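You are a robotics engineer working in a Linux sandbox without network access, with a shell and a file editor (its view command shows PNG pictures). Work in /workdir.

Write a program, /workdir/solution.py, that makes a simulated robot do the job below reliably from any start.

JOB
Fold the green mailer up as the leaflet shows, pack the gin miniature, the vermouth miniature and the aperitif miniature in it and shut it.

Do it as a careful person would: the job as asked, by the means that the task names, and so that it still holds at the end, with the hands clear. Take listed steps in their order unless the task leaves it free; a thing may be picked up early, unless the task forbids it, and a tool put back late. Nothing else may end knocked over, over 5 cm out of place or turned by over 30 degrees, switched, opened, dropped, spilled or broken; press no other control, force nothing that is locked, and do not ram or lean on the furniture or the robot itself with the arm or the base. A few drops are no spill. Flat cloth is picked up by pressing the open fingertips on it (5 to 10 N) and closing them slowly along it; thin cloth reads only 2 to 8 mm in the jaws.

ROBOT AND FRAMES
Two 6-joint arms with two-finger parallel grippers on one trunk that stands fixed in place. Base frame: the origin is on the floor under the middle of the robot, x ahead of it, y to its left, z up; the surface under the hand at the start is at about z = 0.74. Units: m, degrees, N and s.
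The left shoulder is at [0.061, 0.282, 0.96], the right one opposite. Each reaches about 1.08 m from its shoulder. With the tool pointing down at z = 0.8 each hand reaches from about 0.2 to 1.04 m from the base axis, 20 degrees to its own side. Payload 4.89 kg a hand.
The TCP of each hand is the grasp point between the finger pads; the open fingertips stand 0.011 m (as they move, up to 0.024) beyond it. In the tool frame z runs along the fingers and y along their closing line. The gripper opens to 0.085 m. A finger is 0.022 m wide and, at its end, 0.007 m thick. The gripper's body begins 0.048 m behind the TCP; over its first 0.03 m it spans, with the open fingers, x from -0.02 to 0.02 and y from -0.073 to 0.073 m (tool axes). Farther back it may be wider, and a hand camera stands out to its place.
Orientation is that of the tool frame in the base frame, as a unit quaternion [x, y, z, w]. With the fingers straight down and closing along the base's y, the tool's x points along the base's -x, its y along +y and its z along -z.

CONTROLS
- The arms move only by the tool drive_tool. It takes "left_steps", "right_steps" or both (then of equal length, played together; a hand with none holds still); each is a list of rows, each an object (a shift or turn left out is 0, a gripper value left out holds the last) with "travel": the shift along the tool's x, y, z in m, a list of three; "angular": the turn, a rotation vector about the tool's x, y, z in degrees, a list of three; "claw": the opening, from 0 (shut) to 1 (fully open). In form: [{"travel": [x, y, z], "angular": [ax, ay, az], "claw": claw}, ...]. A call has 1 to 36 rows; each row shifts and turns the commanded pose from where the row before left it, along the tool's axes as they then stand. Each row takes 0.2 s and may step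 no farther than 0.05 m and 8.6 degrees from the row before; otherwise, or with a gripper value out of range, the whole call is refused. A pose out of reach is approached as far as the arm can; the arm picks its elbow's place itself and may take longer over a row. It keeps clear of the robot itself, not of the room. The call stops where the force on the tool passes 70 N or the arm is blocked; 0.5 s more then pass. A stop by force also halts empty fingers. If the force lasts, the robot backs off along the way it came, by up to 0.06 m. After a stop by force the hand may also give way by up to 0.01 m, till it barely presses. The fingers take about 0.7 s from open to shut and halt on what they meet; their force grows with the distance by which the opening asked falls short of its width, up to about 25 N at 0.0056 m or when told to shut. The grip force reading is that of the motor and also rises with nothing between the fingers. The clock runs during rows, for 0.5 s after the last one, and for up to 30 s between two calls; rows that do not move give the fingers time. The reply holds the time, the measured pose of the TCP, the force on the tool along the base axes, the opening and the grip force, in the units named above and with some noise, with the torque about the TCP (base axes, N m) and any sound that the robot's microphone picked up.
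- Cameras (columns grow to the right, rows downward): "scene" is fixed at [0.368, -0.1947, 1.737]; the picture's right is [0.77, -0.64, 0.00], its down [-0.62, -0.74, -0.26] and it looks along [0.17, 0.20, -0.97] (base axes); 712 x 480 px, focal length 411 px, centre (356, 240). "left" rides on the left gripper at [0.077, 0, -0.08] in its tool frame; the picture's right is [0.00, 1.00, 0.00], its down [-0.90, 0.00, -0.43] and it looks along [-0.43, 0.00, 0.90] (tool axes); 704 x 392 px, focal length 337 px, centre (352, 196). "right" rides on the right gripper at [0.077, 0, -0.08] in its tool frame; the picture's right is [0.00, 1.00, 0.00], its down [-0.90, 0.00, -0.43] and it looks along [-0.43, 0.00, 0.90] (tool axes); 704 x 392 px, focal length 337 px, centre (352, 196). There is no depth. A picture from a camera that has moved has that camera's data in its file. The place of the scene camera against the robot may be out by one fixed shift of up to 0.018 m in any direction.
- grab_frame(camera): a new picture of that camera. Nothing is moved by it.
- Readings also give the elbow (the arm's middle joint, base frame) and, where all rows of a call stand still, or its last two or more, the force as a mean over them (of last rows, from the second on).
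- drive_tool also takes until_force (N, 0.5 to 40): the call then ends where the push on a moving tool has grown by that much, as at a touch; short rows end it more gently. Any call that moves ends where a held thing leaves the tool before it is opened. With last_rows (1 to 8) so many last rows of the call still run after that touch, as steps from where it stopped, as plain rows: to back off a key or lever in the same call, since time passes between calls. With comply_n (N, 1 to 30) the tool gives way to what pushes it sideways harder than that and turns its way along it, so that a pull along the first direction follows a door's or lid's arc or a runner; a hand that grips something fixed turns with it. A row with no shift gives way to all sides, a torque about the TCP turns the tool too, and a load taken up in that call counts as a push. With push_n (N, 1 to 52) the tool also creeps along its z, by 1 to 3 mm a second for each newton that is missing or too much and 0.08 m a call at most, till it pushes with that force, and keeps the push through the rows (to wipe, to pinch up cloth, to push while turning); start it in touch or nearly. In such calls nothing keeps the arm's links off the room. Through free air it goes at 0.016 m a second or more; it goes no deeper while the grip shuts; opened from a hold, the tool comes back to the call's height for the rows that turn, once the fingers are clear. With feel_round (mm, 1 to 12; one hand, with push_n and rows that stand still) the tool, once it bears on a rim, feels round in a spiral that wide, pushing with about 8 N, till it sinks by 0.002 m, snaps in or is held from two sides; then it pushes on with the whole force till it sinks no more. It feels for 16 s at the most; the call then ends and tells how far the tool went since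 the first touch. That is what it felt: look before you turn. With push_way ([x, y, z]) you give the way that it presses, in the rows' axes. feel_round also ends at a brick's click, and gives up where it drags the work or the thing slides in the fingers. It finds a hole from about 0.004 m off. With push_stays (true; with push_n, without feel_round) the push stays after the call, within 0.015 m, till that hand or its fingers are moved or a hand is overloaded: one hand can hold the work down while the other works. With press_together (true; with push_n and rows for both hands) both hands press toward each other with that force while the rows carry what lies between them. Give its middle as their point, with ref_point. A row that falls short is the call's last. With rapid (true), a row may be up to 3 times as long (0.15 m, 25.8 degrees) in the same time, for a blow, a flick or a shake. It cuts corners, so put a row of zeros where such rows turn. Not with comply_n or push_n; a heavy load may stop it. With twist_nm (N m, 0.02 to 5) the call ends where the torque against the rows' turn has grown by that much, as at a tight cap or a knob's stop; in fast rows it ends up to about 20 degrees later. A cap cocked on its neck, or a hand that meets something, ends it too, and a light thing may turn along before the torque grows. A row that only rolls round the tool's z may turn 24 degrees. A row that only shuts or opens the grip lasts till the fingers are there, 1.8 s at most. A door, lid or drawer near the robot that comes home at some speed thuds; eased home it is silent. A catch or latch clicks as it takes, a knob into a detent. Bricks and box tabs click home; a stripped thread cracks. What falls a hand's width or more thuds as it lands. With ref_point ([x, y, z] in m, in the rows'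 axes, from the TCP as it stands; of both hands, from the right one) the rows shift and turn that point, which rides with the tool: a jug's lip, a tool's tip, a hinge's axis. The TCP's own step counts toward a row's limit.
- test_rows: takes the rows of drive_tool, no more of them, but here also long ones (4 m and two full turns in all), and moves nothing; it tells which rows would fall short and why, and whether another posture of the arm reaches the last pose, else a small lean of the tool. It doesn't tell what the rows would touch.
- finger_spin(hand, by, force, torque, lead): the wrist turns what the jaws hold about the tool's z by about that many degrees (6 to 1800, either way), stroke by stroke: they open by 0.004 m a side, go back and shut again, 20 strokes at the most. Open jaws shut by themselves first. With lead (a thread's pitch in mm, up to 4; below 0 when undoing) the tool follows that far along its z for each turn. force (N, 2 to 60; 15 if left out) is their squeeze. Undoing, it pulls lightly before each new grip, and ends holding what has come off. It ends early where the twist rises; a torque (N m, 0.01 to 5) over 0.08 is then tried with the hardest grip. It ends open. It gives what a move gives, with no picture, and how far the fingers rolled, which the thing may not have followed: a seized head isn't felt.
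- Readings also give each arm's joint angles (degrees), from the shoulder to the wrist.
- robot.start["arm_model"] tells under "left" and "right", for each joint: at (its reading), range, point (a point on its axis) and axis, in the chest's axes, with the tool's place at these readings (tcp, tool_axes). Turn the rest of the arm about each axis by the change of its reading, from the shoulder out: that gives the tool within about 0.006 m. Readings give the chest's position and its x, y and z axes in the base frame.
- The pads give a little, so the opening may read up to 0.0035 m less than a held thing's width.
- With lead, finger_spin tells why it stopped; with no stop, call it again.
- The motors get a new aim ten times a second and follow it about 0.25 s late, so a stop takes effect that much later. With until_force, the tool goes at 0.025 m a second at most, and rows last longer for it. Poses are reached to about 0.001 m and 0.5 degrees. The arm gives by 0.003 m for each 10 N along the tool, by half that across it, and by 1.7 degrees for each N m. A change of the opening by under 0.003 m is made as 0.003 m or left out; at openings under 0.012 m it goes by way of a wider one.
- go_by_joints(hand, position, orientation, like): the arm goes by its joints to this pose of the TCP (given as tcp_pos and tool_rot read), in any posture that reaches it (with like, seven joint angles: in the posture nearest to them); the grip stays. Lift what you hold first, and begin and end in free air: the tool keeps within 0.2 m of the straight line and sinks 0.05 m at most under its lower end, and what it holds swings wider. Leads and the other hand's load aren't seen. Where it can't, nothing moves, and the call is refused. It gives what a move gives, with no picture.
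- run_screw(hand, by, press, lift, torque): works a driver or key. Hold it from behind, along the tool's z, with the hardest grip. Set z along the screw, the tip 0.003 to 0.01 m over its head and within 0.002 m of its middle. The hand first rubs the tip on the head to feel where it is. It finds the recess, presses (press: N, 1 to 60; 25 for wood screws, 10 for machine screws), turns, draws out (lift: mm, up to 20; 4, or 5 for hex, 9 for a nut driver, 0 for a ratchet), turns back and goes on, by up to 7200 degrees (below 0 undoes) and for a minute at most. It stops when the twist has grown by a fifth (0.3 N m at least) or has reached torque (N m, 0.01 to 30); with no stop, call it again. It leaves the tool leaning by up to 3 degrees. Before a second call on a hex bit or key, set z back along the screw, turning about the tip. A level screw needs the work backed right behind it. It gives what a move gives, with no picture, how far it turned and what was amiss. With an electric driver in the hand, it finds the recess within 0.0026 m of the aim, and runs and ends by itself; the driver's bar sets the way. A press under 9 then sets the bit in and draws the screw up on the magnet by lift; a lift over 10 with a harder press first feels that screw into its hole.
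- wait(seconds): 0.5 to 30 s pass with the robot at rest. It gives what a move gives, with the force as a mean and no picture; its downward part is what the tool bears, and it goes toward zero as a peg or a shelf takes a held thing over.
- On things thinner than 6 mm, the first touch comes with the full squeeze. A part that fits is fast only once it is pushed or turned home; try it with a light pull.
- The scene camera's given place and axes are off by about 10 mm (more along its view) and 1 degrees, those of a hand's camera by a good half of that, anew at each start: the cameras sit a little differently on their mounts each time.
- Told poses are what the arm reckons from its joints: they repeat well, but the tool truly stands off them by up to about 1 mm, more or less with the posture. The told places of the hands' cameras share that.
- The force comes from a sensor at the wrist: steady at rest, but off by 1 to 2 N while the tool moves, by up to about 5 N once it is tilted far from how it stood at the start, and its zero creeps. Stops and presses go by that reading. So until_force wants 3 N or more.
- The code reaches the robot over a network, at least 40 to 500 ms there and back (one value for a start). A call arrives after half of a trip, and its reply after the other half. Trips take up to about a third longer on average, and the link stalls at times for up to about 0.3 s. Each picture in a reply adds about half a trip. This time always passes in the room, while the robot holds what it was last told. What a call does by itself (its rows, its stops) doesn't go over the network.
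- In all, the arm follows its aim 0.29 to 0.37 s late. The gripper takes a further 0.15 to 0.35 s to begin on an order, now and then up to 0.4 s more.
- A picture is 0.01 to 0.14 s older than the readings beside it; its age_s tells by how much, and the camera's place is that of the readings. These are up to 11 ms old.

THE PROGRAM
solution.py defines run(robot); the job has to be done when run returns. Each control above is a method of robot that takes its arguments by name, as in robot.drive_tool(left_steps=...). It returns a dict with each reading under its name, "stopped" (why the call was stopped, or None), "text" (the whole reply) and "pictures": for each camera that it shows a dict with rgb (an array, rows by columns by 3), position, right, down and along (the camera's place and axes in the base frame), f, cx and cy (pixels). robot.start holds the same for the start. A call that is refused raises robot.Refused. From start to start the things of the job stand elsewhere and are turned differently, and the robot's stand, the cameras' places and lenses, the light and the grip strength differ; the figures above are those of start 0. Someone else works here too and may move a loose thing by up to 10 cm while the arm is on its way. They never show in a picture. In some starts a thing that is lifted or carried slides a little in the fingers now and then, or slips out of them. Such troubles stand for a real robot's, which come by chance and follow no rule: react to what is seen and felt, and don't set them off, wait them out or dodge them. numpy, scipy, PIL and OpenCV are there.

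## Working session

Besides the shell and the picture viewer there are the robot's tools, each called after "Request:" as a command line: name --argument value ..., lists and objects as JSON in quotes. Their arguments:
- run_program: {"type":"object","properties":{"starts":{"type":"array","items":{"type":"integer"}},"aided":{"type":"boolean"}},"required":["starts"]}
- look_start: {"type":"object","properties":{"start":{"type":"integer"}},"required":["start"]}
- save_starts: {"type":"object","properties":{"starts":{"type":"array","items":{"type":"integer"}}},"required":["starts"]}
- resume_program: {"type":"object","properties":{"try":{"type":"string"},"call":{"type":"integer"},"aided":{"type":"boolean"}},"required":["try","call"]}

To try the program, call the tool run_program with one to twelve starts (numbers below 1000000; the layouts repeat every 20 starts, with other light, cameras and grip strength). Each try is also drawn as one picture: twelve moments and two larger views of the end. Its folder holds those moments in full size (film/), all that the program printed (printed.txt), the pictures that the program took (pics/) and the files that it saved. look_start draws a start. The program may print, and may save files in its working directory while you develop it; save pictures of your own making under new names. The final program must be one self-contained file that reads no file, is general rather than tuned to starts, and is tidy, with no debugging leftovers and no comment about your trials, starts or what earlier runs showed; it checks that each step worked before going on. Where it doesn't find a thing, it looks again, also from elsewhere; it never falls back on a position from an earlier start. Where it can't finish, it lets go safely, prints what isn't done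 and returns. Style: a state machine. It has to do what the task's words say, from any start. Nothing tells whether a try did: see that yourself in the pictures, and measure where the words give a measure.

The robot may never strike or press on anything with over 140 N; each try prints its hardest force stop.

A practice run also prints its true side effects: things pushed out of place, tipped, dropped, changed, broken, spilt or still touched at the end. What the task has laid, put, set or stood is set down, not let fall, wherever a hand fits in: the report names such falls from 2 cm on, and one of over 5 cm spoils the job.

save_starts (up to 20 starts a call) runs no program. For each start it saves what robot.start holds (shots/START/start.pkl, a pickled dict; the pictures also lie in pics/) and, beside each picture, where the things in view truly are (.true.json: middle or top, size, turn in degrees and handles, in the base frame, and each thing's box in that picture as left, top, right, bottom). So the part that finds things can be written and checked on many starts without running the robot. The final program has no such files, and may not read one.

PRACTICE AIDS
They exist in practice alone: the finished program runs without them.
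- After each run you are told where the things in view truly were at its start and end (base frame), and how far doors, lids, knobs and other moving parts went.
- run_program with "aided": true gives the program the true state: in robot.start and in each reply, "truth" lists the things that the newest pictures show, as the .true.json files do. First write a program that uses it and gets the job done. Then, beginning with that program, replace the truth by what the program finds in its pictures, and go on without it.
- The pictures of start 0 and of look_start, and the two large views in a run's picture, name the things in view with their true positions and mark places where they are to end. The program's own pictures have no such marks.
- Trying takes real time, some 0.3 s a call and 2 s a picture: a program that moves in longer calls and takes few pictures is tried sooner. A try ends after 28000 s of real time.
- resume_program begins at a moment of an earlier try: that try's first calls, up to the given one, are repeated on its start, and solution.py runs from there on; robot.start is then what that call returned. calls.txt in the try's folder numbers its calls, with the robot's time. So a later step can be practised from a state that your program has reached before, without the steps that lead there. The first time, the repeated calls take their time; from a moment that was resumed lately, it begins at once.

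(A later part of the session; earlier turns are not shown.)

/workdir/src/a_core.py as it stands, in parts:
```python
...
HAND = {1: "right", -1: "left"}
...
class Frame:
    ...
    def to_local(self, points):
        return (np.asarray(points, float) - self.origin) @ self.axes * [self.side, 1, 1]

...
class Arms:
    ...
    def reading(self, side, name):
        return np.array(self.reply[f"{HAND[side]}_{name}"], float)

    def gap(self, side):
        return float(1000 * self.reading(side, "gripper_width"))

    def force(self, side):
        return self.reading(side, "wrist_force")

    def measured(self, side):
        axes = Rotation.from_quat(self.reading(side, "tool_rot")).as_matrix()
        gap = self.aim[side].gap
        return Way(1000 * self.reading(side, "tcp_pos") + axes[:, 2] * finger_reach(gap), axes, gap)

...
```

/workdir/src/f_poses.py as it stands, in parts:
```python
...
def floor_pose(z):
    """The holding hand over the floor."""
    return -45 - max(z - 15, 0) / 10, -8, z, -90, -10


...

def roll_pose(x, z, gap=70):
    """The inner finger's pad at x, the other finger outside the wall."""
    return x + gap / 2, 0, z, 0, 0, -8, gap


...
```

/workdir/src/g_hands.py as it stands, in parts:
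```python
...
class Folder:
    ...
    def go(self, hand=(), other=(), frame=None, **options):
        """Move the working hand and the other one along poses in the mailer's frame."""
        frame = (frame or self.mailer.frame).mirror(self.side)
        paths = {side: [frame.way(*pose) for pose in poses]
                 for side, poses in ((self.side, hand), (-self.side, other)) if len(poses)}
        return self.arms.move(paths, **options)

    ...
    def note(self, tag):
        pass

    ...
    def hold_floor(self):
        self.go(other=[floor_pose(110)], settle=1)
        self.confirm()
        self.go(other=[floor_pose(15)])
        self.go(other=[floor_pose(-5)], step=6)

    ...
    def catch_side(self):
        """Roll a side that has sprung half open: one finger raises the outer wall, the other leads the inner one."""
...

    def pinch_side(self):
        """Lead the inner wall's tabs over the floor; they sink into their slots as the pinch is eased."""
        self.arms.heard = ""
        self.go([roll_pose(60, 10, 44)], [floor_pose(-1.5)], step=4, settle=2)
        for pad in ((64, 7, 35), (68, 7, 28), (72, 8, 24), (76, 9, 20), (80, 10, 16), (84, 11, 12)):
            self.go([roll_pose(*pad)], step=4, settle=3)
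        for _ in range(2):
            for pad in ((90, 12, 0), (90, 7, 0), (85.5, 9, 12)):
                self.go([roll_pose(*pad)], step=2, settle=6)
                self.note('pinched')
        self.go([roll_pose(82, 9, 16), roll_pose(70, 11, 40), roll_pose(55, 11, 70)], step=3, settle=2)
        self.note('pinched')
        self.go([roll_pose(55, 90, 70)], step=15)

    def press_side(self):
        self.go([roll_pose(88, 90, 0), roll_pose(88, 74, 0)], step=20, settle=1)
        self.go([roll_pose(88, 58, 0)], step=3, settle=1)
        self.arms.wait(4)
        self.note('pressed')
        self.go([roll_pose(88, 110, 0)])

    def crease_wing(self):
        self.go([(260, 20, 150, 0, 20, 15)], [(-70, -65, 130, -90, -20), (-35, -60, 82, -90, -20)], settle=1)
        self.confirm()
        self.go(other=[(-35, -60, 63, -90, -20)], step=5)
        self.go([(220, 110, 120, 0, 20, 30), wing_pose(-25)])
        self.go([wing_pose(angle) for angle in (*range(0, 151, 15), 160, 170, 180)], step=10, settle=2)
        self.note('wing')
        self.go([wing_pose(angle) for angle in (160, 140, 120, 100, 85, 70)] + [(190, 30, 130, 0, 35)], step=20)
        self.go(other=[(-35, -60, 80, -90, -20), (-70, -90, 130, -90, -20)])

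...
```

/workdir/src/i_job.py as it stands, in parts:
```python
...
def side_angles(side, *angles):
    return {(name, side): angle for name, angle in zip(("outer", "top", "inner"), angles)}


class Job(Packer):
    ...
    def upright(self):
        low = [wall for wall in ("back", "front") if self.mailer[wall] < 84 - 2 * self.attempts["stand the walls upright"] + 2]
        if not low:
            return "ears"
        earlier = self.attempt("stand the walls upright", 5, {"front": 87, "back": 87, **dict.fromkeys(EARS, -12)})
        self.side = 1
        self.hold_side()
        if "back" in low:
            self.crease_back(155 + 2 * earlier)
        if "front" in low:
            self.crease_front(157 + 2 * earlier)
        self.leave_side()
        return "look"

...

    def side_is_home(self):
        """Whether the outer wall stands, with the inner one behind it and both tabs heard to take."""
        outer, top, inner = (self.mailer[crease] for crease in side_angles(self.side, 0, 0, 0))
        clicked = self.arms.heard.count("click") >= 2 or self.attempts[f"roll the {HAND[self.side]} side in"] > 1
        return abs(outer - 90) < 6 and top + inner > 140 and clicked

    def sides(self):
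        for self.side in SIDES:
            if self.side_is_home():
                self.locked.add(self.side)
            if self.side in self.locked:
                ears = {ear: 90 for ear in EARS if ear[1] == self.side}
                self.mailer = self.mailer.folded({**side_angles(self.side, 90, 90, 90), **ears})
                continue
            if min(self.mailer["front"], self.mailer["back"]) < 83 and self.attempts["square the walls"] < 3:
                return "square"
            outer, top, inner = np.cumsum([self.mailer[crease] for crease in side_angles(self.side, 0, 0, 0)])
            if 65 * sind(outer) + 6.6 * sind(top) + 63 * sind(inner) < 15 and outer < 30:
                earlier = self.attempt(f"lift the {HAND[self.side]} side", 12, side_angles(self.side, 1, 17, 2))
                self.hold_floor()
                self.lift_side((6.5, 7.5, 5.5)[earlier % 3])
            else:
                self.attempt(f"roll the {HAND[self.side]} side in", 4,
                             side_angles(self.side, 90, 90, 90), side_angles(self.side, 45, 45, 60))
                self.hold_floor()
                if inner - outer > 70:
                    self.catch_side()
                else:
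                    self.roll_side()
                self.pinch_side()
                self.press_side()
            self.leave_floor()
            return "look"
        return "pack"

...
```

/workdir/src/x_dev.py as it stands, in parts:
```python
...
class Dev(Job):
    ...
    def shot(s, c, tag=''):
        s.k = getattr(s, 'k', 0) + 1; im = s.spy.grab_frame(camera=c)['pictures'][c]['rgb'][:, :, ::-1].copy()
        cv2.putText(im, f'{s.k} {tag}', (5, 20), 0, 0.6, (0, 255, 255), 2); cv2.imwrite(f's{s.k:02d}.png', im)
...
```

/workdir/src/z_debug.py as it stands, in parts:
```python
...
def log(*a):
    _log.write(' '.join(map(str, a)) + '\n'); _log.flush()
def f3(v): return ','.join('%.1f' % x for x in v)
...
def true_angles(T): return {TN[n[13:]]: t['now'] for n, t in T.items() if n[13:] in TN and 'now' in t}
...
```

Request:
resume_program --try "073_start8" --call 186 --aided true

```text
start 8: the program ran to its end; ended at 485 s after 33 calls; force stops 0; side effects: none; picture: runs/077_start8/film.png
truly, at the start (base frame, m): green mailer middle [0.54, 0.036, 0.742], turned -128.0 degrees; gin miniature middle [0.663, 0.4, 0.75], turned -123.0 degrees; green mailer inside top [0.543, 0.033, 0.743], turned -128.0 degrees; vermouth miniature middle [0.771, 0.399, 0.75], turned 171.0 degrees; aperitif miniature middle [0.623, -0.275, 0.75], turned -122.0 degrees; green mailer right lid wing middle [0.617, -0.161, 0.742], turned to -0.0 degrees (shut 90.0, open 0.0); green mailer right back ear middle [0.539, -0.112, 0.742], turned to -0.0 degrees (shut 90.0, open 0.0); green mailer lid middle [0.682, -0.077, 0.742], turned to 0.0 degrees (shut 90.0, open 0.0); green mailer back wall middle [0.612, -0.021, 0.742], turned to -0.1 degrees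 (shut 90.0, open 0.0); green mailer tuck flap middle [0.75, -0.13, 0.741], turned to 0.0 degrees (shut 90.0, open 0.0); green mailer right outer wall middle [0.462, -0.063, 0.742], turned to -0.0 degrees (shut 90.0, open 0.0); green mailer right wall top middle [0.44, -0.092, 0.742], turned to -0.0 degrees (shut 90.0, open 0.0); green mailer right inner wall middle [0.418, -0.119, 0.742], turned to -0.0 degrees (shut 90.0, open 0.0); green mailer left lid wing middle [0.749, 0.006, 0.742], turned to -0.0 degrees (shut 90.0, open 0.0); green mailer left back ear middle [0.683, 0.071, 0.742], turned to -0.0 degrees (shut 90.0, open 0.0); green mailer right front ear middle [0.397, 0.0, 0.742], turned to -0.0 degrees (shut 90.0, open 0.0)
truly, at the end (base frame, m): green mailer middle [0.561, 0.001, 0.741], turned -88.0 degrees; gin miniature middle [0.663, 0.4, 0.75], turned -123.0 degrees; green mailer inside top [0.565, 0.001, 0.743], turned -88.0 degrees; vermouth miniature middle [0.771, 0.399, 0.75], turned 171.0 degrees; aperitif miniature middle [0.678, -0.264, 0.75], turned -89.0 degrees; green mailer left lid wing middle [0.622, 0.109, 0.864], turned to 0.0 degrees (shut 90.0, open 0.0); green mailer right lid wing middle [0.63, -0.103, 0.864], turned to 0.1 degrees (shut 90.0, open 0.0); green mailer right wall top middle [0.566, -0.132, 0.796], turned to 46.8 degrees (shut 90.0, open 0.0); green mailer right inner wall middle [0.565, -0.101, 0.808], turned to 65.8 degrees (shut 90.0, open 0.0); green mailer left inner wall middle [0.553, 0.198, 0.742], turned to -0.0 degrees (shut 90.0, open 0.0); green mailer left wall top middle [0.554, 0.163, 0.742], turned to 0.9 degrees (shut 90.0, open 0.0); green mailer right outer wall middle [0.565, -0.113, 0.767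], turned to 51.5 degrees (shut 90.0, open 0.0); green mailer right front ear middle [0.53, -0.092, 0.774], turned to 86.6 degrees (shut 90.0, open 0.0); green mailer left back ear middle [0.592, 0.094, 0.774], turned to 86.5 degrees (shut 90.0, open 0.0); green mailer right back ear middle [0.599, -0.09, 0.774], turned to 85.5 degrees (shut 90.0, open 0.0); green mailer left front ear middle [0.523, 0.092, 0.774], turned to 84.8 degrees (shut 90.0, open 0.0)
truly, parts that move: green mailer right lid wing turns from 90 (shut) to 0 (open) degrees: -0 at the start, -0 to 0.1 on the way, 0.1 at the end; green mailer right back ear turns from 90 (shut) to 0 (open) degrees: -0 at the start, -0 to 89.7 on the way, 85.5 at the end; green mailer lid turns from 90 (shut) to 0 (open) degrees: 0 at the start, 0 to 1.4 on the way, 0.8 at the end; green mailer back wall turns from 90 (shut) to 0 (open) degrees: -0.1 at the start, -0.1 to 88 on the way, 86.9 at the end; green mailer tuck flap turns from 90 (shut) to 0 (open) degrees: 0 at the start, 0 to 1.3 on the way, 1.2 at the end; green mailer right outer wall turns from 90 (shut) to 0 (open) degrees: -0 at the start, -0 to 90.1 on the way, 51.5 at the end; green mailer right wall top turns from 90 (shut) to 0 (open) degrees: -0 at the start, -0 to 89.1 on the way, 46.8 at the end; green mailer right inner wall turns from 90 (shut) to 0 (open) degrees: -0 at the start, -0 to 111.1 on the way, 65.8 at the end
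```

```bash
cd /workdir && dev/L
```

```text
  #193 astride r 118.7,-0.5,50.1 F -1.9,-0.4,1.5 w56 | l -45.2,-7.7,3.8 F -1.2,-4.9,21.7 rI=68 rO=43 rT=50 
  #194 raised r 69.1,-0.7,53.8 F 0.5,-0.0,0.3 w56 | l -45.2,-7.6,3.8 F -1.1,-4.9,21.7 rBE=89 rFE=89 rI=65 rO=88 rT=48 
  #195 rolled r 78.4,-0.2,20.4 F -1.2,0.1,1.3 w46 | l -45.2,-7.6,3.8 F -1.3,-4.7,21.7 rI=86 rT=62 
  #203 pinched r 91.4,-0.4,11.0 F 1.7,0.5,0.3 w9 | l -45.0,-7.1,4.0 F -0.1,-2.9,15.0 rI=110 rO=90 rT=70 
  #204 pinched r 91.2,0.0,11.0 F 4.9,-2.3,8.3 w9 | l -45.1,-7.0,4.0 F -0.8,-2.1,14.8  
  #205 pinched r 91.3,-0.3,8.5 F -2.2,-0.0,-0.3 w12 | l -45.1,-7.0,4.0 F -0.9,-1.2,14.5  
  #206 pinched r 91.0,-0.1,10.4 F 1.5,-0.4,0.4 w9 | l -45.0,-6.9,4.1 F -0.8,-1.2,14.7  
  #207 pinched r 90.9,0.3,9.6 F 3.1,-0.2,7.2 w9 | l -45.1,-6.8,4.0 F -1.1,-0.5,14.4  
  #208 pinched r 91.5,-0.0,8.2 F -3.3,-0.3,-0.9 w12 | l -45.1,-6.8,4.0 F -0.7,-0.7,14.1  
  #209 pinched r 90.1,0.5,10.3 F -1.2,-0.6,0.6 w70 | l -45.1,-6.8,4.0 F -0.7,-0.7,14.5  
  #213 pressed r 87.6,-0.1,68.7 F -0.7,-3.8,24.5 | l -44.9,-6.7,4.0 F -0.1,0.5,13.4 rBE=86 rFE=87 rI=72 rO=52 rT=47 
#219 sides 561,1,-88 rO=53 rT=39 || err -0.3,-0.3,0.3 rI=66  
```

```bash
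cd /workdir && cat > /tmp/e.py <<'E'

def experiment(J):
    s = J; s.side = 1
    def nt(tag):
        A = true_angles(s.spy.T); F = s.mailer.frame; a = s.arms
        log(tag, f3(F.to_local(a.measured(1).tip)), 'F', f3(a.force(1) @ F.axes), 'M', f3(10 * a.reading(1, 'moment') @ F.axes), 'w%.1f' % a.gap(1), 'O%.1f T%.1f I%.1f F%.1f B%.1f' % (A['outer', 1], A['top', 1], A['inner', 1], A['front'], A['back']), 'hz%.1f' % F.to_local(a.measured(-1).tip)[2], a.heard)
    s.hold_floor()
    s.catch_side()
    s.arms.heard = ""
    s.go([roll_pose(60, 10, 44)], [floor_pose(-1.5)], step=4, settle=2)
    def pose(x, z, gap, y, lean): return (x + gap / 2, y, z, 0, 0, lean, gap)
    for pad in ((64, 9, 35, 5, -12), (68, 12, 28, 12, -18), (72, 15, 24, 18, -24), (76, 18, 20, 24, -30), (80, 21, 16, 26, -32), (84, 22, 12, 26, -32), (90, 23, 0, 26, -32),
        (90, 19, 0, 26, -32), (90, 16, 0, 26, -32), (90, 13, 0, 26, -32), (90, 10, 0, 26, -32), (90, 7, 0, 26, -32), (85, 9, 12, 26, -32), (70, 20, 40, 26, -32)):
        s.go([pose(*pad)], step=3, settle=4); nt(pad)
        if pad[1] == 10: s.shot('left'); s.shot('scene')
E
dev/mk -e /tmp/e.py 073_start8 186
```

```text
(no output)
```

Request:
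resume_program --try "073_start8" --call 186 --aided true

```text
start 8: the program ran to its end; ended at 467 s after 26 calls; force stops 0; side effects: kit box is still touched; picture: runs/078_start8/film.png
truly, at the start (base frame, m): green mailer middle [0.54, 0.036, 0.742], turned -128.0 degrees; gin miniature middle [0.663, 0.4, 0.75], turned -123.0 degrees; green mailer inside top [0.543, 0.033, 0.743], turned -128.0 degrees; vermouth miniature middle [0.771, 0.399, 0.75], turned 171.0 degrees; aperitif miniature middle [0.623, -0.275, 0.75], turned -122.0 degrees; green mailer right lid wing middle [0.617, -0.161, 0.742], turned to -0.0 degrees (shut 90.0, open 0.0); green mailer right back ear middle [0.539, -0.112, 0.742], turned to -0.0 degrees (shut 90.0, open 0.0); green mailer lid middle [0.682, -0.077, 0.742], turned to 0.0 degrees (shut 90.0, open 0.0); green mailer back wall middle [0.612, -0.021, 0.742], turned to -0.1 degrees (shut 90.0, open 0.0); green mailer tuck flap middle [0.75, -0.13, 0.741], turned to 0.0 degrees (shut 90.0, open 0.0); green mailer right outer wall middle [0.462, -0.063, 0.742], turned to -0.0 degrees (shut 90.0, open 0.0); green mailer right wall top middle [0.44, -0.092, 0.742], turned to -0.0 degrees (shut 90.0, open 0.0); green mailer right inner wall middle [0.418, -0.119, 0.742], turned to -0.0 degrees (shut 90.0, open 0.0); green mailer left lid wing middle [0.749, 0.006, 0.742], turned to -0.0 degrees (shut 90.0, open 0.0); green mailer left back ear middle [0.683, 0.071, 0.742], turned to -0.0 degrees (shut 90.0, open 0.0); green mailer right front ear middle [0.397, 0.0, 0.742], turned to -0.0 degrees (shut 90.0, open 0.0)
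truly, at the end (base frame, m): green mailer middle [0.561, 0.001, 0.741], turned -88.0 degrees; gin miniature middle [0.663, 0.4, 0.75], turned -123.0 degrees; green mailer inside top [0.565, 0.001, 0.743], turned -88.0 degrees; vermouth miniature middle [0.771, 0.399, 0.75], turned 171.0 degrees; aperitif miniature middle [0.678, -0.264, 0.75], turned -89.0 degrees; green mailer right inner wall middle [0.565, -0.085, 0.775], turned to 91.8 degrees (shut 90.0, open 0.0); green mailer right outer wall middle [0.565, -0.092, 0.774], turned to 89.6 degrees (shut 90.0, open 0.0); green mailer right wall top middle [0.565, -0.089, 0.807], turned to 87.6 degrees (shut 90.0, open 0.0); green mailer right front ear middle [0.531, -0.09, 0.774], turned to 89.5 degrees (shut 90.0, open 0.0); green mailer left front ear middle [0.524, 0.092, 0.774], turned to 84.8 degrees (shut 90.0, open 0.0); green mailer left back ear middle [0.591, 0.094, 0.774], turned to 86.5 degrees (shut 90.0, open 0.0); green mailer front wall middle [0.501, -0.001, 0.774], turned to 88.0 degrees (shut 90.0, open 0.0); green mailer left outer wall middle [0.556, 0.127, 0.742], turned to 0.1 degrees (shut 90.0, open 0.0); green mailer back wall middle [0.621, 0.003, 0.774], turned to 88.0 degrees (shut 90.0, open 0.0); green mailer right lid wing middle [0.628, -0.103, 0.864], turned to 0.1 degrees (shut 90.0, open 0.0); green mailer lid middle [0.624, 0.004, 0.864], turned to 0.7 degrees (shut 90.0, open 0.0)
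truly, parts that move: green mailer right lid wing turns from 90 (shut) to 0 (open) degrees: -0 at the start, -0 to 0.1 on the way, 0.1 at the end; green mailer right back ear turns from 90 (shut) to 0 (open) degrees: -0 at the start, -0 to 89.8 on the way, 89.5 at the end; green mailer lid turns from 90 (shut) to 0 (open) degrees: 0 at the start, 0 to 0.8 on the way, 0.7 at the end; green mailer back wall turns from 90 (shut) to 0 (open) degrees: -0.1 at the start, -0.1 to 88 on the way, 88 at the end; green mailer tuck flap turns from 90 (shut) to 0 (open) degrees: 0 at the start, 0 to 1.2 on the way, 1.2 at the end; green mailer right outer wall turns from 90 (shut) to 0 (open) degrees: -0 at the start, -0 to 90.2 on the way, 89.6 at the end; green mailer right wall top turns from 90 (shut) to 0 (open) degrees: -0 at the start, -0 to 87.6 on the way, 87.6 at the end; green mailer right inner wall turns from 90 (shut) to 0 (open) degrees: -0 at the start, -0 to 109.9 on the way, 91.8 at the end
```

```bash
cd /workdir && dev/L
```

```text
  #193 astride r 118.7,-0.5,50.2 F -1.9,-0.4,1.7 w56 | l -45.0,-8.0,3.9 F -1.5,-5.1,21.7 rI=68 rO=43 rT=50 
  #194 raised r 69.4,-0.6,54.2 F -0.0,-0.2,0.2 w56 | l -44.9,-7.9,3.9 F -1.2,-4.7,21.8 rBE=89 rFE=89 rI=65 rO=88 rT=48 
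  #195 rolled r 78.7,-0.5,20.7 F -1.4,0.6,1.8 w46 | l -44.9,-7.8,3.9 F -1.0,-4.8,22.0 rI=86 rT=62 
(64, 9, 35, 5, -12) 81.6,4.5,9.6 F -0.2,-1.0,0.8 M 0.2,-0.2,0.3 w35.1 O88.4 T64.2 I94.5 F86.5 B86.7 hz3.9 
(68, 12, 28, 12, -18) 82.4,11.9,12.3 F -0.8,-0.5,1.3 M 0.8,-1.2,-0.4 w27.5 O89.7 T67.6 I95.4 F86.5 B86.7 hz3.9 
(72, 15, 24, 18, -24) 84.5,18.4,15.4 F -0.6,-1.3,2.1 M 0.2,-1.3,-0.4 w24.0 O89.4 T70.0 I96.1 F86.5 B86.7 hz3.9 
(76, 18, 20, 24, -30) 86.0,24.1,18.5 F -1.6,-1.4,1.5 M 0.9,-1.9,-0.8 w20.0 O89.1 T70.8 I98.1 F86.5 B86.7 hz3.9 
(80, 21, 16, 26, -32) 88.2,26.2,21.6 F -2.7,-0.2,0.7 M 0.3,-2.1,-1.1 w16.5 O89.4 T70.9 I102.0 F86.5 B86.6 hz3.9 
(84, 22, 12, 26, -32) 90.4,26.0,21.8 F -1.6,-0.1,1.3 M -0.5,-1.7,-1.2 w10.5 O89.9 T69.3 I109.3 F86.5 B86.6 hz4.0 
(90, 23, 0, 26, -32) 90.9,26.0,22.4 F 0.3,-0.0,0.8 M -0.5,-3.0,-0.9 w9.2 O90.0 T70.2 I109.9 F86.5 B86.6 hz4.0 
(90, 19, 0, 26, -32) 90.8,26.0,22.0 F 2.9,-0.6,6.8 M -5.5,-3.7,-1.2 w9.2 O90.0 T70.3 I109.8 F86.5 B86.6 hz4.0 
(90, 16, 0, 26, -32) 90.8,26.1,22.1 F 3.7,-2.3,11.6 M 3.1,-3.7,-0.6 w9.2 O90.1 T70.3 I109.8 F86.5 B86.6 hz4.0 
(90, 13, 0, 26, -32) 90.7,26.1,22.0 F 4.6,-2.9,19.6 M -2.5,-4.4,-0.8 w9.2 O90.1 T70.3 I109.8 F86.5 B86.6 hz4.0 
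(90, 10, 0, 26, -32) 90.7,26.2,22.0 F 2.7,-4.2,25.3 M -1.5,-4.4,-1.0 w9.2 O90.0 T70.5 I109.6 F86.5 B86.6 hz4.0 
(90, 7, 0, 26, -32) 90.6,26.3,21.8 F 6.1,-4.3,32.1 M -0.5,-5.0,-0.7 w9.2 O90.2 T71.1 I109.0 F86.5 B86.6 hz4.0 
(85, 9, 12, 26, -32) 90.3,25.5,12.2 F -0.7,-3.0,10.0 M -2.4,-1.1,-0.3 w11.9 O89.8 T87.6 I91.8 F88.0 B88.0 hz4.0 heard: click, click
(70, 20, 40, 26, -32) 90.4,25.7,20.6 F -0.9,-0.9,2.0 M -0.2,-1.5,-0.5 w40.0 O89.6 T87.6 I91.8 F88.0 B88.0 hz4.0 heard: click, click
```

```bash
cd /workdir && python3 - <<'E'
p='src/g_hands.py'; s=open(p).read()
a=s.index('    def pinch_side(self):'); b=s.index('    def crease_wing(self):')
s=s[:a]+'''    def pinch_side(self):
        """Pinch the inner wall's tabs over their slots, then ease the grip and press them in with the palm."""
        self.arms.heard = ""
        self.go([roll_pose(60, 10, 44)], [floor_pose(-1.5)], step=4, settle=2)
        for pad in ((64, 9, 35, 0.2), (68, 12, 28, 0.45), (72, 15, 24, 0.7), (76, 18, 20, 0.9), (80, 21, 16, 1)):
            self.go([roll_pose(*pad)], step=3, settle=3)
        for drag in (14, 11, 8):
            for pad in ((84, 22, 12), (90, 23, 0), (90, drag, 0), (85.5, 6, 12)):
                self.go([roll_pose(*pad, 1)], step=3, settle=4)
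                self.note('pinched')
            if self.arms.heard.count("click") >= 2:
                break
        self.go([roll_pose(82, 14, 16, 1), roll_pose(70, 20, 40, 1), roll_pose(60, 20, 60, 1)], step=4, settle=2)
        self.note('pinched')
        self.go([roll_pose(60, 100, 60)], step=15)

'''+s[b:]
open(p,'w').write(s)
p='src/f_poses.py'; s=open(p).read()
s=s.replace('''def roll_pose(x, z, gap=70):
    """The inner finger's pad at x, the other finger outside the wall."""
    return x + gap / 2, 0, z, 0, 0, -8, gap
''','''def roll_pose(x, z, gap=70, slant=0.0):
    """The inner finger's pad at x, the other finger outside the wall; at slant 1 the palm can reach its top."""
    return x + gap / 2, 26 * slant, z, 0, 0, -8 - 24 * slant, gap
''')
open(p,'w').write(s)
p='src/i_job.py'; s=open(p).read()
s=s.replace("                self.press_side()\n","")
s=s.replace('''        low = [wall for wall in ("back", "front") if self.mailer[wall] < 84 - 2 * self.attempts["stand the walls upright"] + 2]
''','''        low = [wall for wall in ("back", "front") if self.mailer[wall] < 86 - 2 * self.attempts["stand the walls upright"]]
''')
open(p,'w').write(s)
E
cat dev/reach.py | tail -30
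```

```text
    n=np.cross(v,zt); n/=np.linalg.norm(n); W2=W+100*n; return np.hypot(W2@u,W2[2])
def check(x,y,yaw=-90,verbose=0):
    F=Fake(); J=Job(F); fr=Frame(x,y,yaw); J.goal=fr; J.mailer=Mailer(fr,{'back':35}); out=[]
    def lift_edge(pose_at,force,angles): J.go([pose_at(-6,2)]+[pose_at(3,a) for a in (0,3,7,*angles)],step=20); return 3
    J.lift_edge=lift_edge
    def vant(): J.both(Frame(max(x,500),y,-90),VANTAGES[0])
    seq=[('vant',1,vant)]
    for s in (1,-1): seq+=[('hold_back',s,J.hold_back),('lift_front',s,lambda:J.lift_front(7)),('raise_front',s,J.raise_front),('raise_back',s,J.raise_back),('vant',1,vant)]
    for s in SIDESUP: seq+=[('hold_side',s,J.hold_side),('crease_back',s,lambda:J.crease_back(153)),('crease_front',s,lambda:J.crease_front(154)),('leave_side',s,J.leave_side),('vant',1,vant)]
    for s in (1,-1): seq+=[('hold_floor',s,J.hold_floor),('ear+',s,lambda:J.crease_ear(1)),('ear-',s,lambda:J.crease_ear(-1)),('leave',s,J.leave_floor),('vant',1,vant)]
    seq+=[('hold_floor',1,J.hold_floor),('square_back',1,J.square_back),('square_front',1,J.square_front),('leave',1,J.leave_floor),('vant',1,vant)]
    for s in (1,-1): seq+=[('hold_floor',s,J.hold_floor),('lift_side',s,lambda:J.lift_side(5)),('roll_side',s,J.roll_side),('press_side',s,J.press_side),('leave',s,J.leave_floor),('vant',1,vant)]
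    for s in (1,-1): seq+=[('wing',s,J.crease_wing),('vant',1,vant)]
    seq+=[('lid',1,J.shut_lid),('vant',1,vant)]
    for name,s,f in seq:
        J.side=s; F.rec=[]; f(); msg=[]
        for h in ('right','left'):
            r=[radius(h,*C[h][:2]) for C in F.rec]; i=int(np.argmax(r))
            if r[i]>795: msg.append('%s r=%.0f at %s'%(h[0],r[i],np.round(fr.to_local(F.rec[i][h][0])).astype(int)))
            w=[(C[h][0]-242*C[h][1][:,2])[0] for C in F.rec]; i=int(np.argmin(w))
            if w[i]<215: msg.append('%s wrist x=%.0f at %s'%(h[0],w[i],np.round(fr.to_local(F.rec[i][h][0])).astype(int)))
        d=(1e9,)
        for C in F.rec[::2]:
            a,b=(M.ik(h,*C[h][:2]) for h in ('left','right'))
            if a and b: d=min(d,M.capdist(a[1],b[1]))
        if d[0]<20: msg.append('arms %.0f links %d,%d'%d)
        if msg: print('  ',name,s,'; '.join(msg))
SIDESUP=(1,)
if __name__=='__main__':
    for a in sys.argv[1:]: print(a); check(*map(float,a.split(',')))
```

```bash
cd /workdir && sed -i "s/('press_side',s,J.press_side)/('pinch_side',s,J.pinch_side),('catch',s,J.catch_side)/; s/    J.lift_edge=lift_edge/    J.lift_edge=lift_edge; J.confirm=lambda:None/" dev/reach.py && python3 dev/reach.py 455,-60 640,60 2>&1 | tail -30; dev/mk -q
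```

```text
455,-60
   raise_front 1 r wrist x=172 at [  22 -162   33]
   raise_back 1 r wrist x=206 at [  48 -138  107]
   raise_front -1 l wrist x=172 at [ -22 -162   33]
   raise_back -1 l wrist x=206 at [ -48 -138  107]
   crease_front 1 r wrist x=183 at [ -22 -152   91]
   lid 1 r wrist x=180 at [  46 -125   68]
640,60
```

Request:
run_program --starts '[2]' --aided true

```text
start 2: the program ran to its end; ended at 884 s after 370 calls; force stops 0; side effects: none; picture: runs/079_start2/film.png
truly, at the start (base frame, m): green mailer middle [0.417, 0.079, 0.741], turned -77.0 degrees; gin miniature middle [0.483, 0.323, 0.75], turned -100.0 degrees; green mailer inside top [0.421, 0.08, 0.743], turned -77.0 degrees; vermouth miniature middle [0.692, 0.32, 0.75], turned 95.0 degrees; aperitif miniature middle [0.599, -0.225, 0.75], turned 140.0 degrees; green mailer right lid wing middle [0.618, 0.015, 0.741], turned to 0.0 degrees (shut 90.0, open 0.0); green mailer right back ear middle [0.531, -0.015, 0.741], turned to 0.0 degrees (shut 90.0, open 0.0); green mailer right inner wall middle [0.461, -0.114, 0.741], turned to 0.0 degrees (shut 90.0, open 0.0); mailer leaflet middle [0.894, -0.077, 0.873], turned -89.0 degrees; green mailer right wall top middle [0.453, -0.079, 0.741], turned to 0.0 degrees (shut 90.0, open 0.0); green mailer right outer wall middle [0.445, -0.044, 0.741], turned to -0.0 degrees (shut 90.0, open 0.0); green mailer lid middle [0.594, 0.119, 0.741], turned to -0.0 degrees (shut 90.0, open 0.0); green mailer back wall middle [0.507, 0.099, 0.741], turned to -0.0 degrees (shut 90.0, open 0.0); green mailer left inner wall middle [0.374, 0.271, 0.741], turned to 0.0 degrees (shut 90.0, open 0.0); green mailer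 tuck flap middle [0.678, 0.138, 0.741], turned to -0.0 degrees (shut 90.0, open 0.0); green mailer left back ear middle [0.48, 0.212, 0.741], turned to 0.0 degrees (shut 90.0, open 0.0)
truly, at the end (base frame, m): green mailer middle [0.49, 0.002, 0.741], turned -87.0 degrees; green mailer right wall top middle [0.495, -0.088, 0.807], turned to 86.1 degrees (shut 90.0, open 0.0); green mailer left wall top middle [0.485, 0.093, 0.807], turned to 86.3 degrees (shut 90.0, open 0.0); green mailer right outer wall middle [0.496, -0.091, 0.774], turned to 89.6 degrees (shut 90.0, open 0.0); green mailer left outer wall middle [0.485, 0.096, 0.774], turned to 89.6 degrees (shut 90.0, open 0.0); green mailer right lid wing middle [0.496, -0.079, 0.78], turned to 90.4 degrees (shut 90.0, open 0.0); green mailer right inner wall middle [0.495, -0.084, 0.775], turned to 93.2 degrees (shut 90.0, open 0.0); green mailer left lid wing middle [0.487, 0.084, 0.78], turned to 90.7 degrees (shut 90.0, open 0.0); green mailer left inner wall middle [0.486, 0.089, 0.775], turned to 93.1 degrees (shut 90.0, open 0.0); green mailer lid middle [0.491, 0.002, 0.804], turned to 91.5 degrees (shut 90.0, open 0.0); green mailer front wall middle [0.431, -0.001, 0.774], turned to 89.6 degrees (shut 90.0, open 0.0); green mailer back wall middle [0.549, 0.006, 0.774], turned to 90.8 degrees (shut 90.0, open 0.0); copper tray middle [0.495, 0.545, 0.751], turned -90.0 degrees
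truly, parts that move: green mailer right lid wing turns from 90 (shut) to 0 (open) degrees: 0 at the start, 0 to 171.5 on the way, 90.4 at the end; green mailer right back ear turns from 90 (shut) to 0 (open) degrees: 0 at the start, -27.8 to 158.9 on the way, 89.5 at the end; green mailer right inner wall turns from 90 (shut) to 0 (open) degrees: 0 at the start, 0 to 99.3 on the way, 93.2 at the end; green mailer right wall top turns from 90 (shut) to 0 (open) degrees: 0 at the start, 0 to 98 on the way, 86.1 at the end; green mailer right outer wall turns from 90 (shut) to 0 (open) degrees: -0 at the start, -0 to 90 on the way, 89.6 at the end; green mailer lid turns from 90 (shut) to 0 (open) degrees: -0 at the start, -4.2 to 91.5 on the way, 91.5 at the end; green mailer back wall turns from 90 (shut) to 0 (open) degrees: -0 at the start, -0 to 148.1 on the way, 90.8 at the end; green mailer left inner wall turns from 90 (shut) to 0 (open) degrees: 0 at the start, -0.1 to 109.3 on the way, 93.1 at the end
```

```bash
cd /workdir && dev/LL "" 200
```

```text
== 079_start2
Setback while laying the blank square: the gin miniature is not under the hand
#25 place 416,79,-77  || err -0.6,-0.4,0.0   
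    gin->578,316,259
#41 place 417,79,-77  || err -0.4,-0.4,0.0   
#51 place 471,0,-89  || err -1.1,-0.5,-0.0   
Setback while raising the front and back walls: the card's edge slipped off the finger
#73 walls 471,0,-89  || err -1.1,-0.8,0.1   
#102 walls 479,1,-87 B=39 F=44 || err -1.5,-0.2,0.3 B=38 F=44  
#124 upright 482,1,-86 B=88 F=89 lBE=-13 lFE=-16 rBE=-14 rFE=-16 || err -1.4,0.0,0.3 B=87 F=89 lBE=-13 lFE=-16 rBE=-13 rFE=-16  
#139 ears 482,1,-86 B=79 F=81 rBE=83 rFE=86 || err -1.4,-0.6,0.1 B=78 F=81 rBE=84 rFE=86  
#154 ears 483,2,-86 lBE=86 lFE=85 || err -0.7,-0.1,0.3 lBE=86 lFE=86  
#169 square 483,2,-86 B=89 F=90 || err -0.8,-0.8,0.2 B=88 F=89  
#191 sides 483,2,-86 rI=10 rT=11 || err -1.0,-0.5,0.1 rI=2 rT=18  
#217 sides 488,2,-84 rI=75 rO=88 rT=97 || err -1.4,-0.8,0.2 rBE=90 rFE=90 rI=93 rO=90 rT=86  heard: click, click
#238 sides 489,2,-84 lT=16 || err -1.0,-0.3,0.3 lI=2 lO=14 lT=18  heard: click, click
#264 sides 493,4,-86 lI=89 lO=89 lT=66 || err -0.8,-0.7,0.5 lBE=90 lFE=90 lI=93 lO=90 lT=86  heard: click, click
#284 pack 493,4,-86  || err -0.8,-0.8,0.4  g 51,4,13/180 
    gin in 50,2/179
#304 pack 493,4,-86  || err -0.7,-0.9,0.4  g 51,4,13/180 v -51,4,13/180 
    vermouth in -52,1/179
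#322 pack 493,4,-86  || err -0.7,-0.7,0.5  g 51,4,13/-179 v -51,4,13/180 a 1,2,13/-0 
    aperitif in -1,3/1
#333 wings 492,3,-86 rW=90 || err 0.2,-0.2,-0.0 rW=90  
#344 wings 491,3,-85 lW=93 || err 0.2,-0.5,0.5 lW=91  
#370 lid 490,5,-87 L=89 T=87 || err -2.7,-0.2,0.5 B=91 L=92 T=88  
END done t=882 {'get over its setbacks': 2, 'raise the front and back walls': 2}
```

View /workdir/runs/079_start2/film.png

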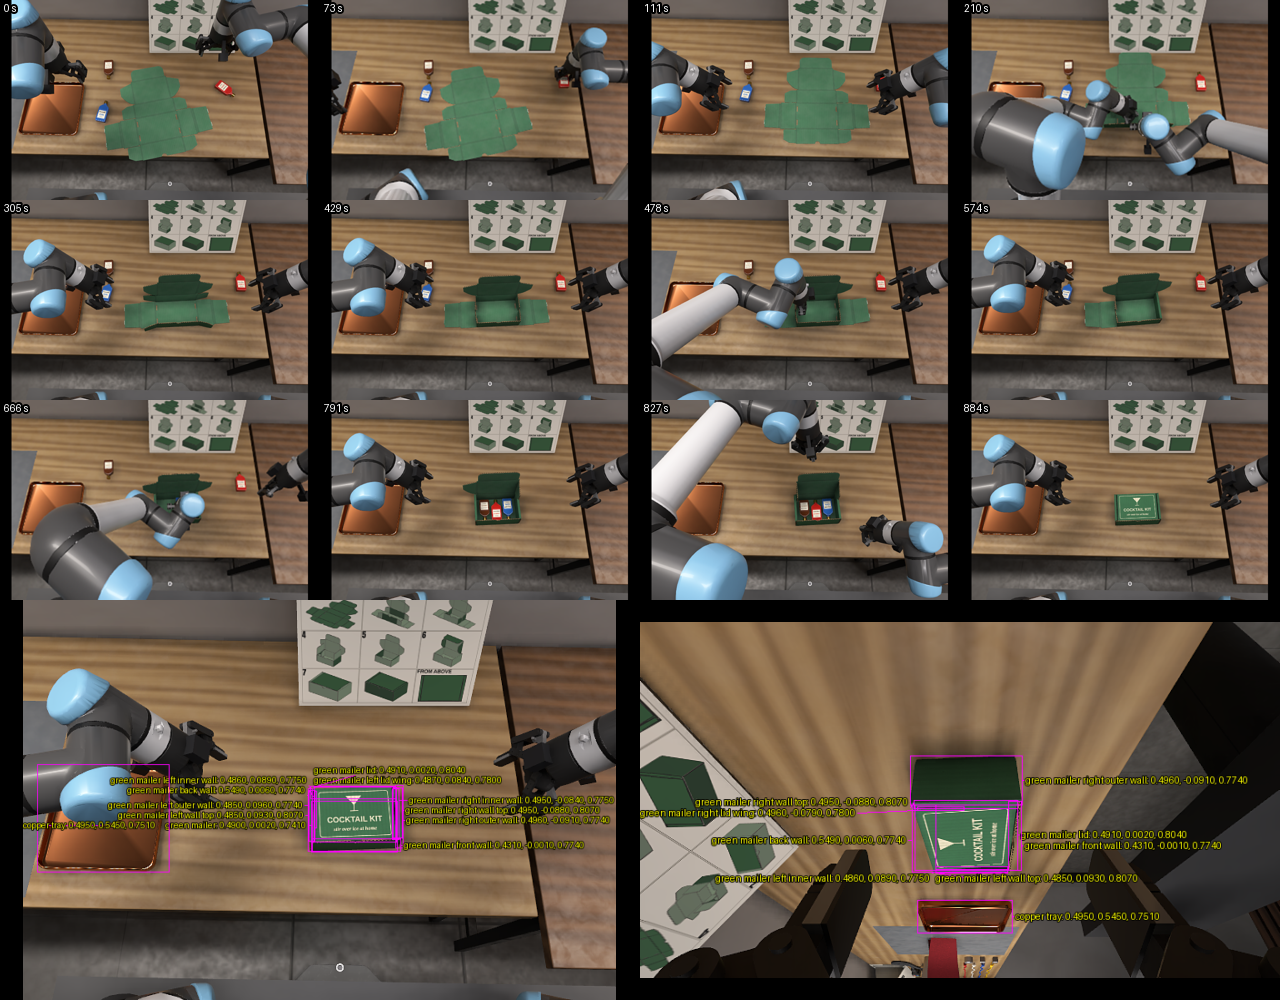

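```bash
cd /workdir && python3 - <<'E'
p='src/i_job.py'; s=open(p).read()
a=s.index('    def side_is_home(self):'); b=s.index('    def sides(self):')
s=s[:a]+'''    def side_is_home(self):
        """Whether the outer wall stands and its tabs were heard to take, or it has stood a second pinch."""
        outer, top, inner = (self.mailer[crease] for crease in side_angles(self.side, 0, 0, 0))
        tried = self.attempts[f"roll the {HAND[self.side]} side in"] > 1 and top + inner > 140
        return abs(outer - 90) < 8 and (self.arms.heard.count("click") >= 2 or tried)

'''+s[b:]
s=s.replace('''            if self.side_is_home():
                self.locked.add(self.side)
''','''            if self.side not in self.locked and self.side_is_home():
                self.locked.add(self.side)
                self.arms.heard = ""
''')
open(p,'w').write(s)
E
dev/mk
```

```text
(no output)
```

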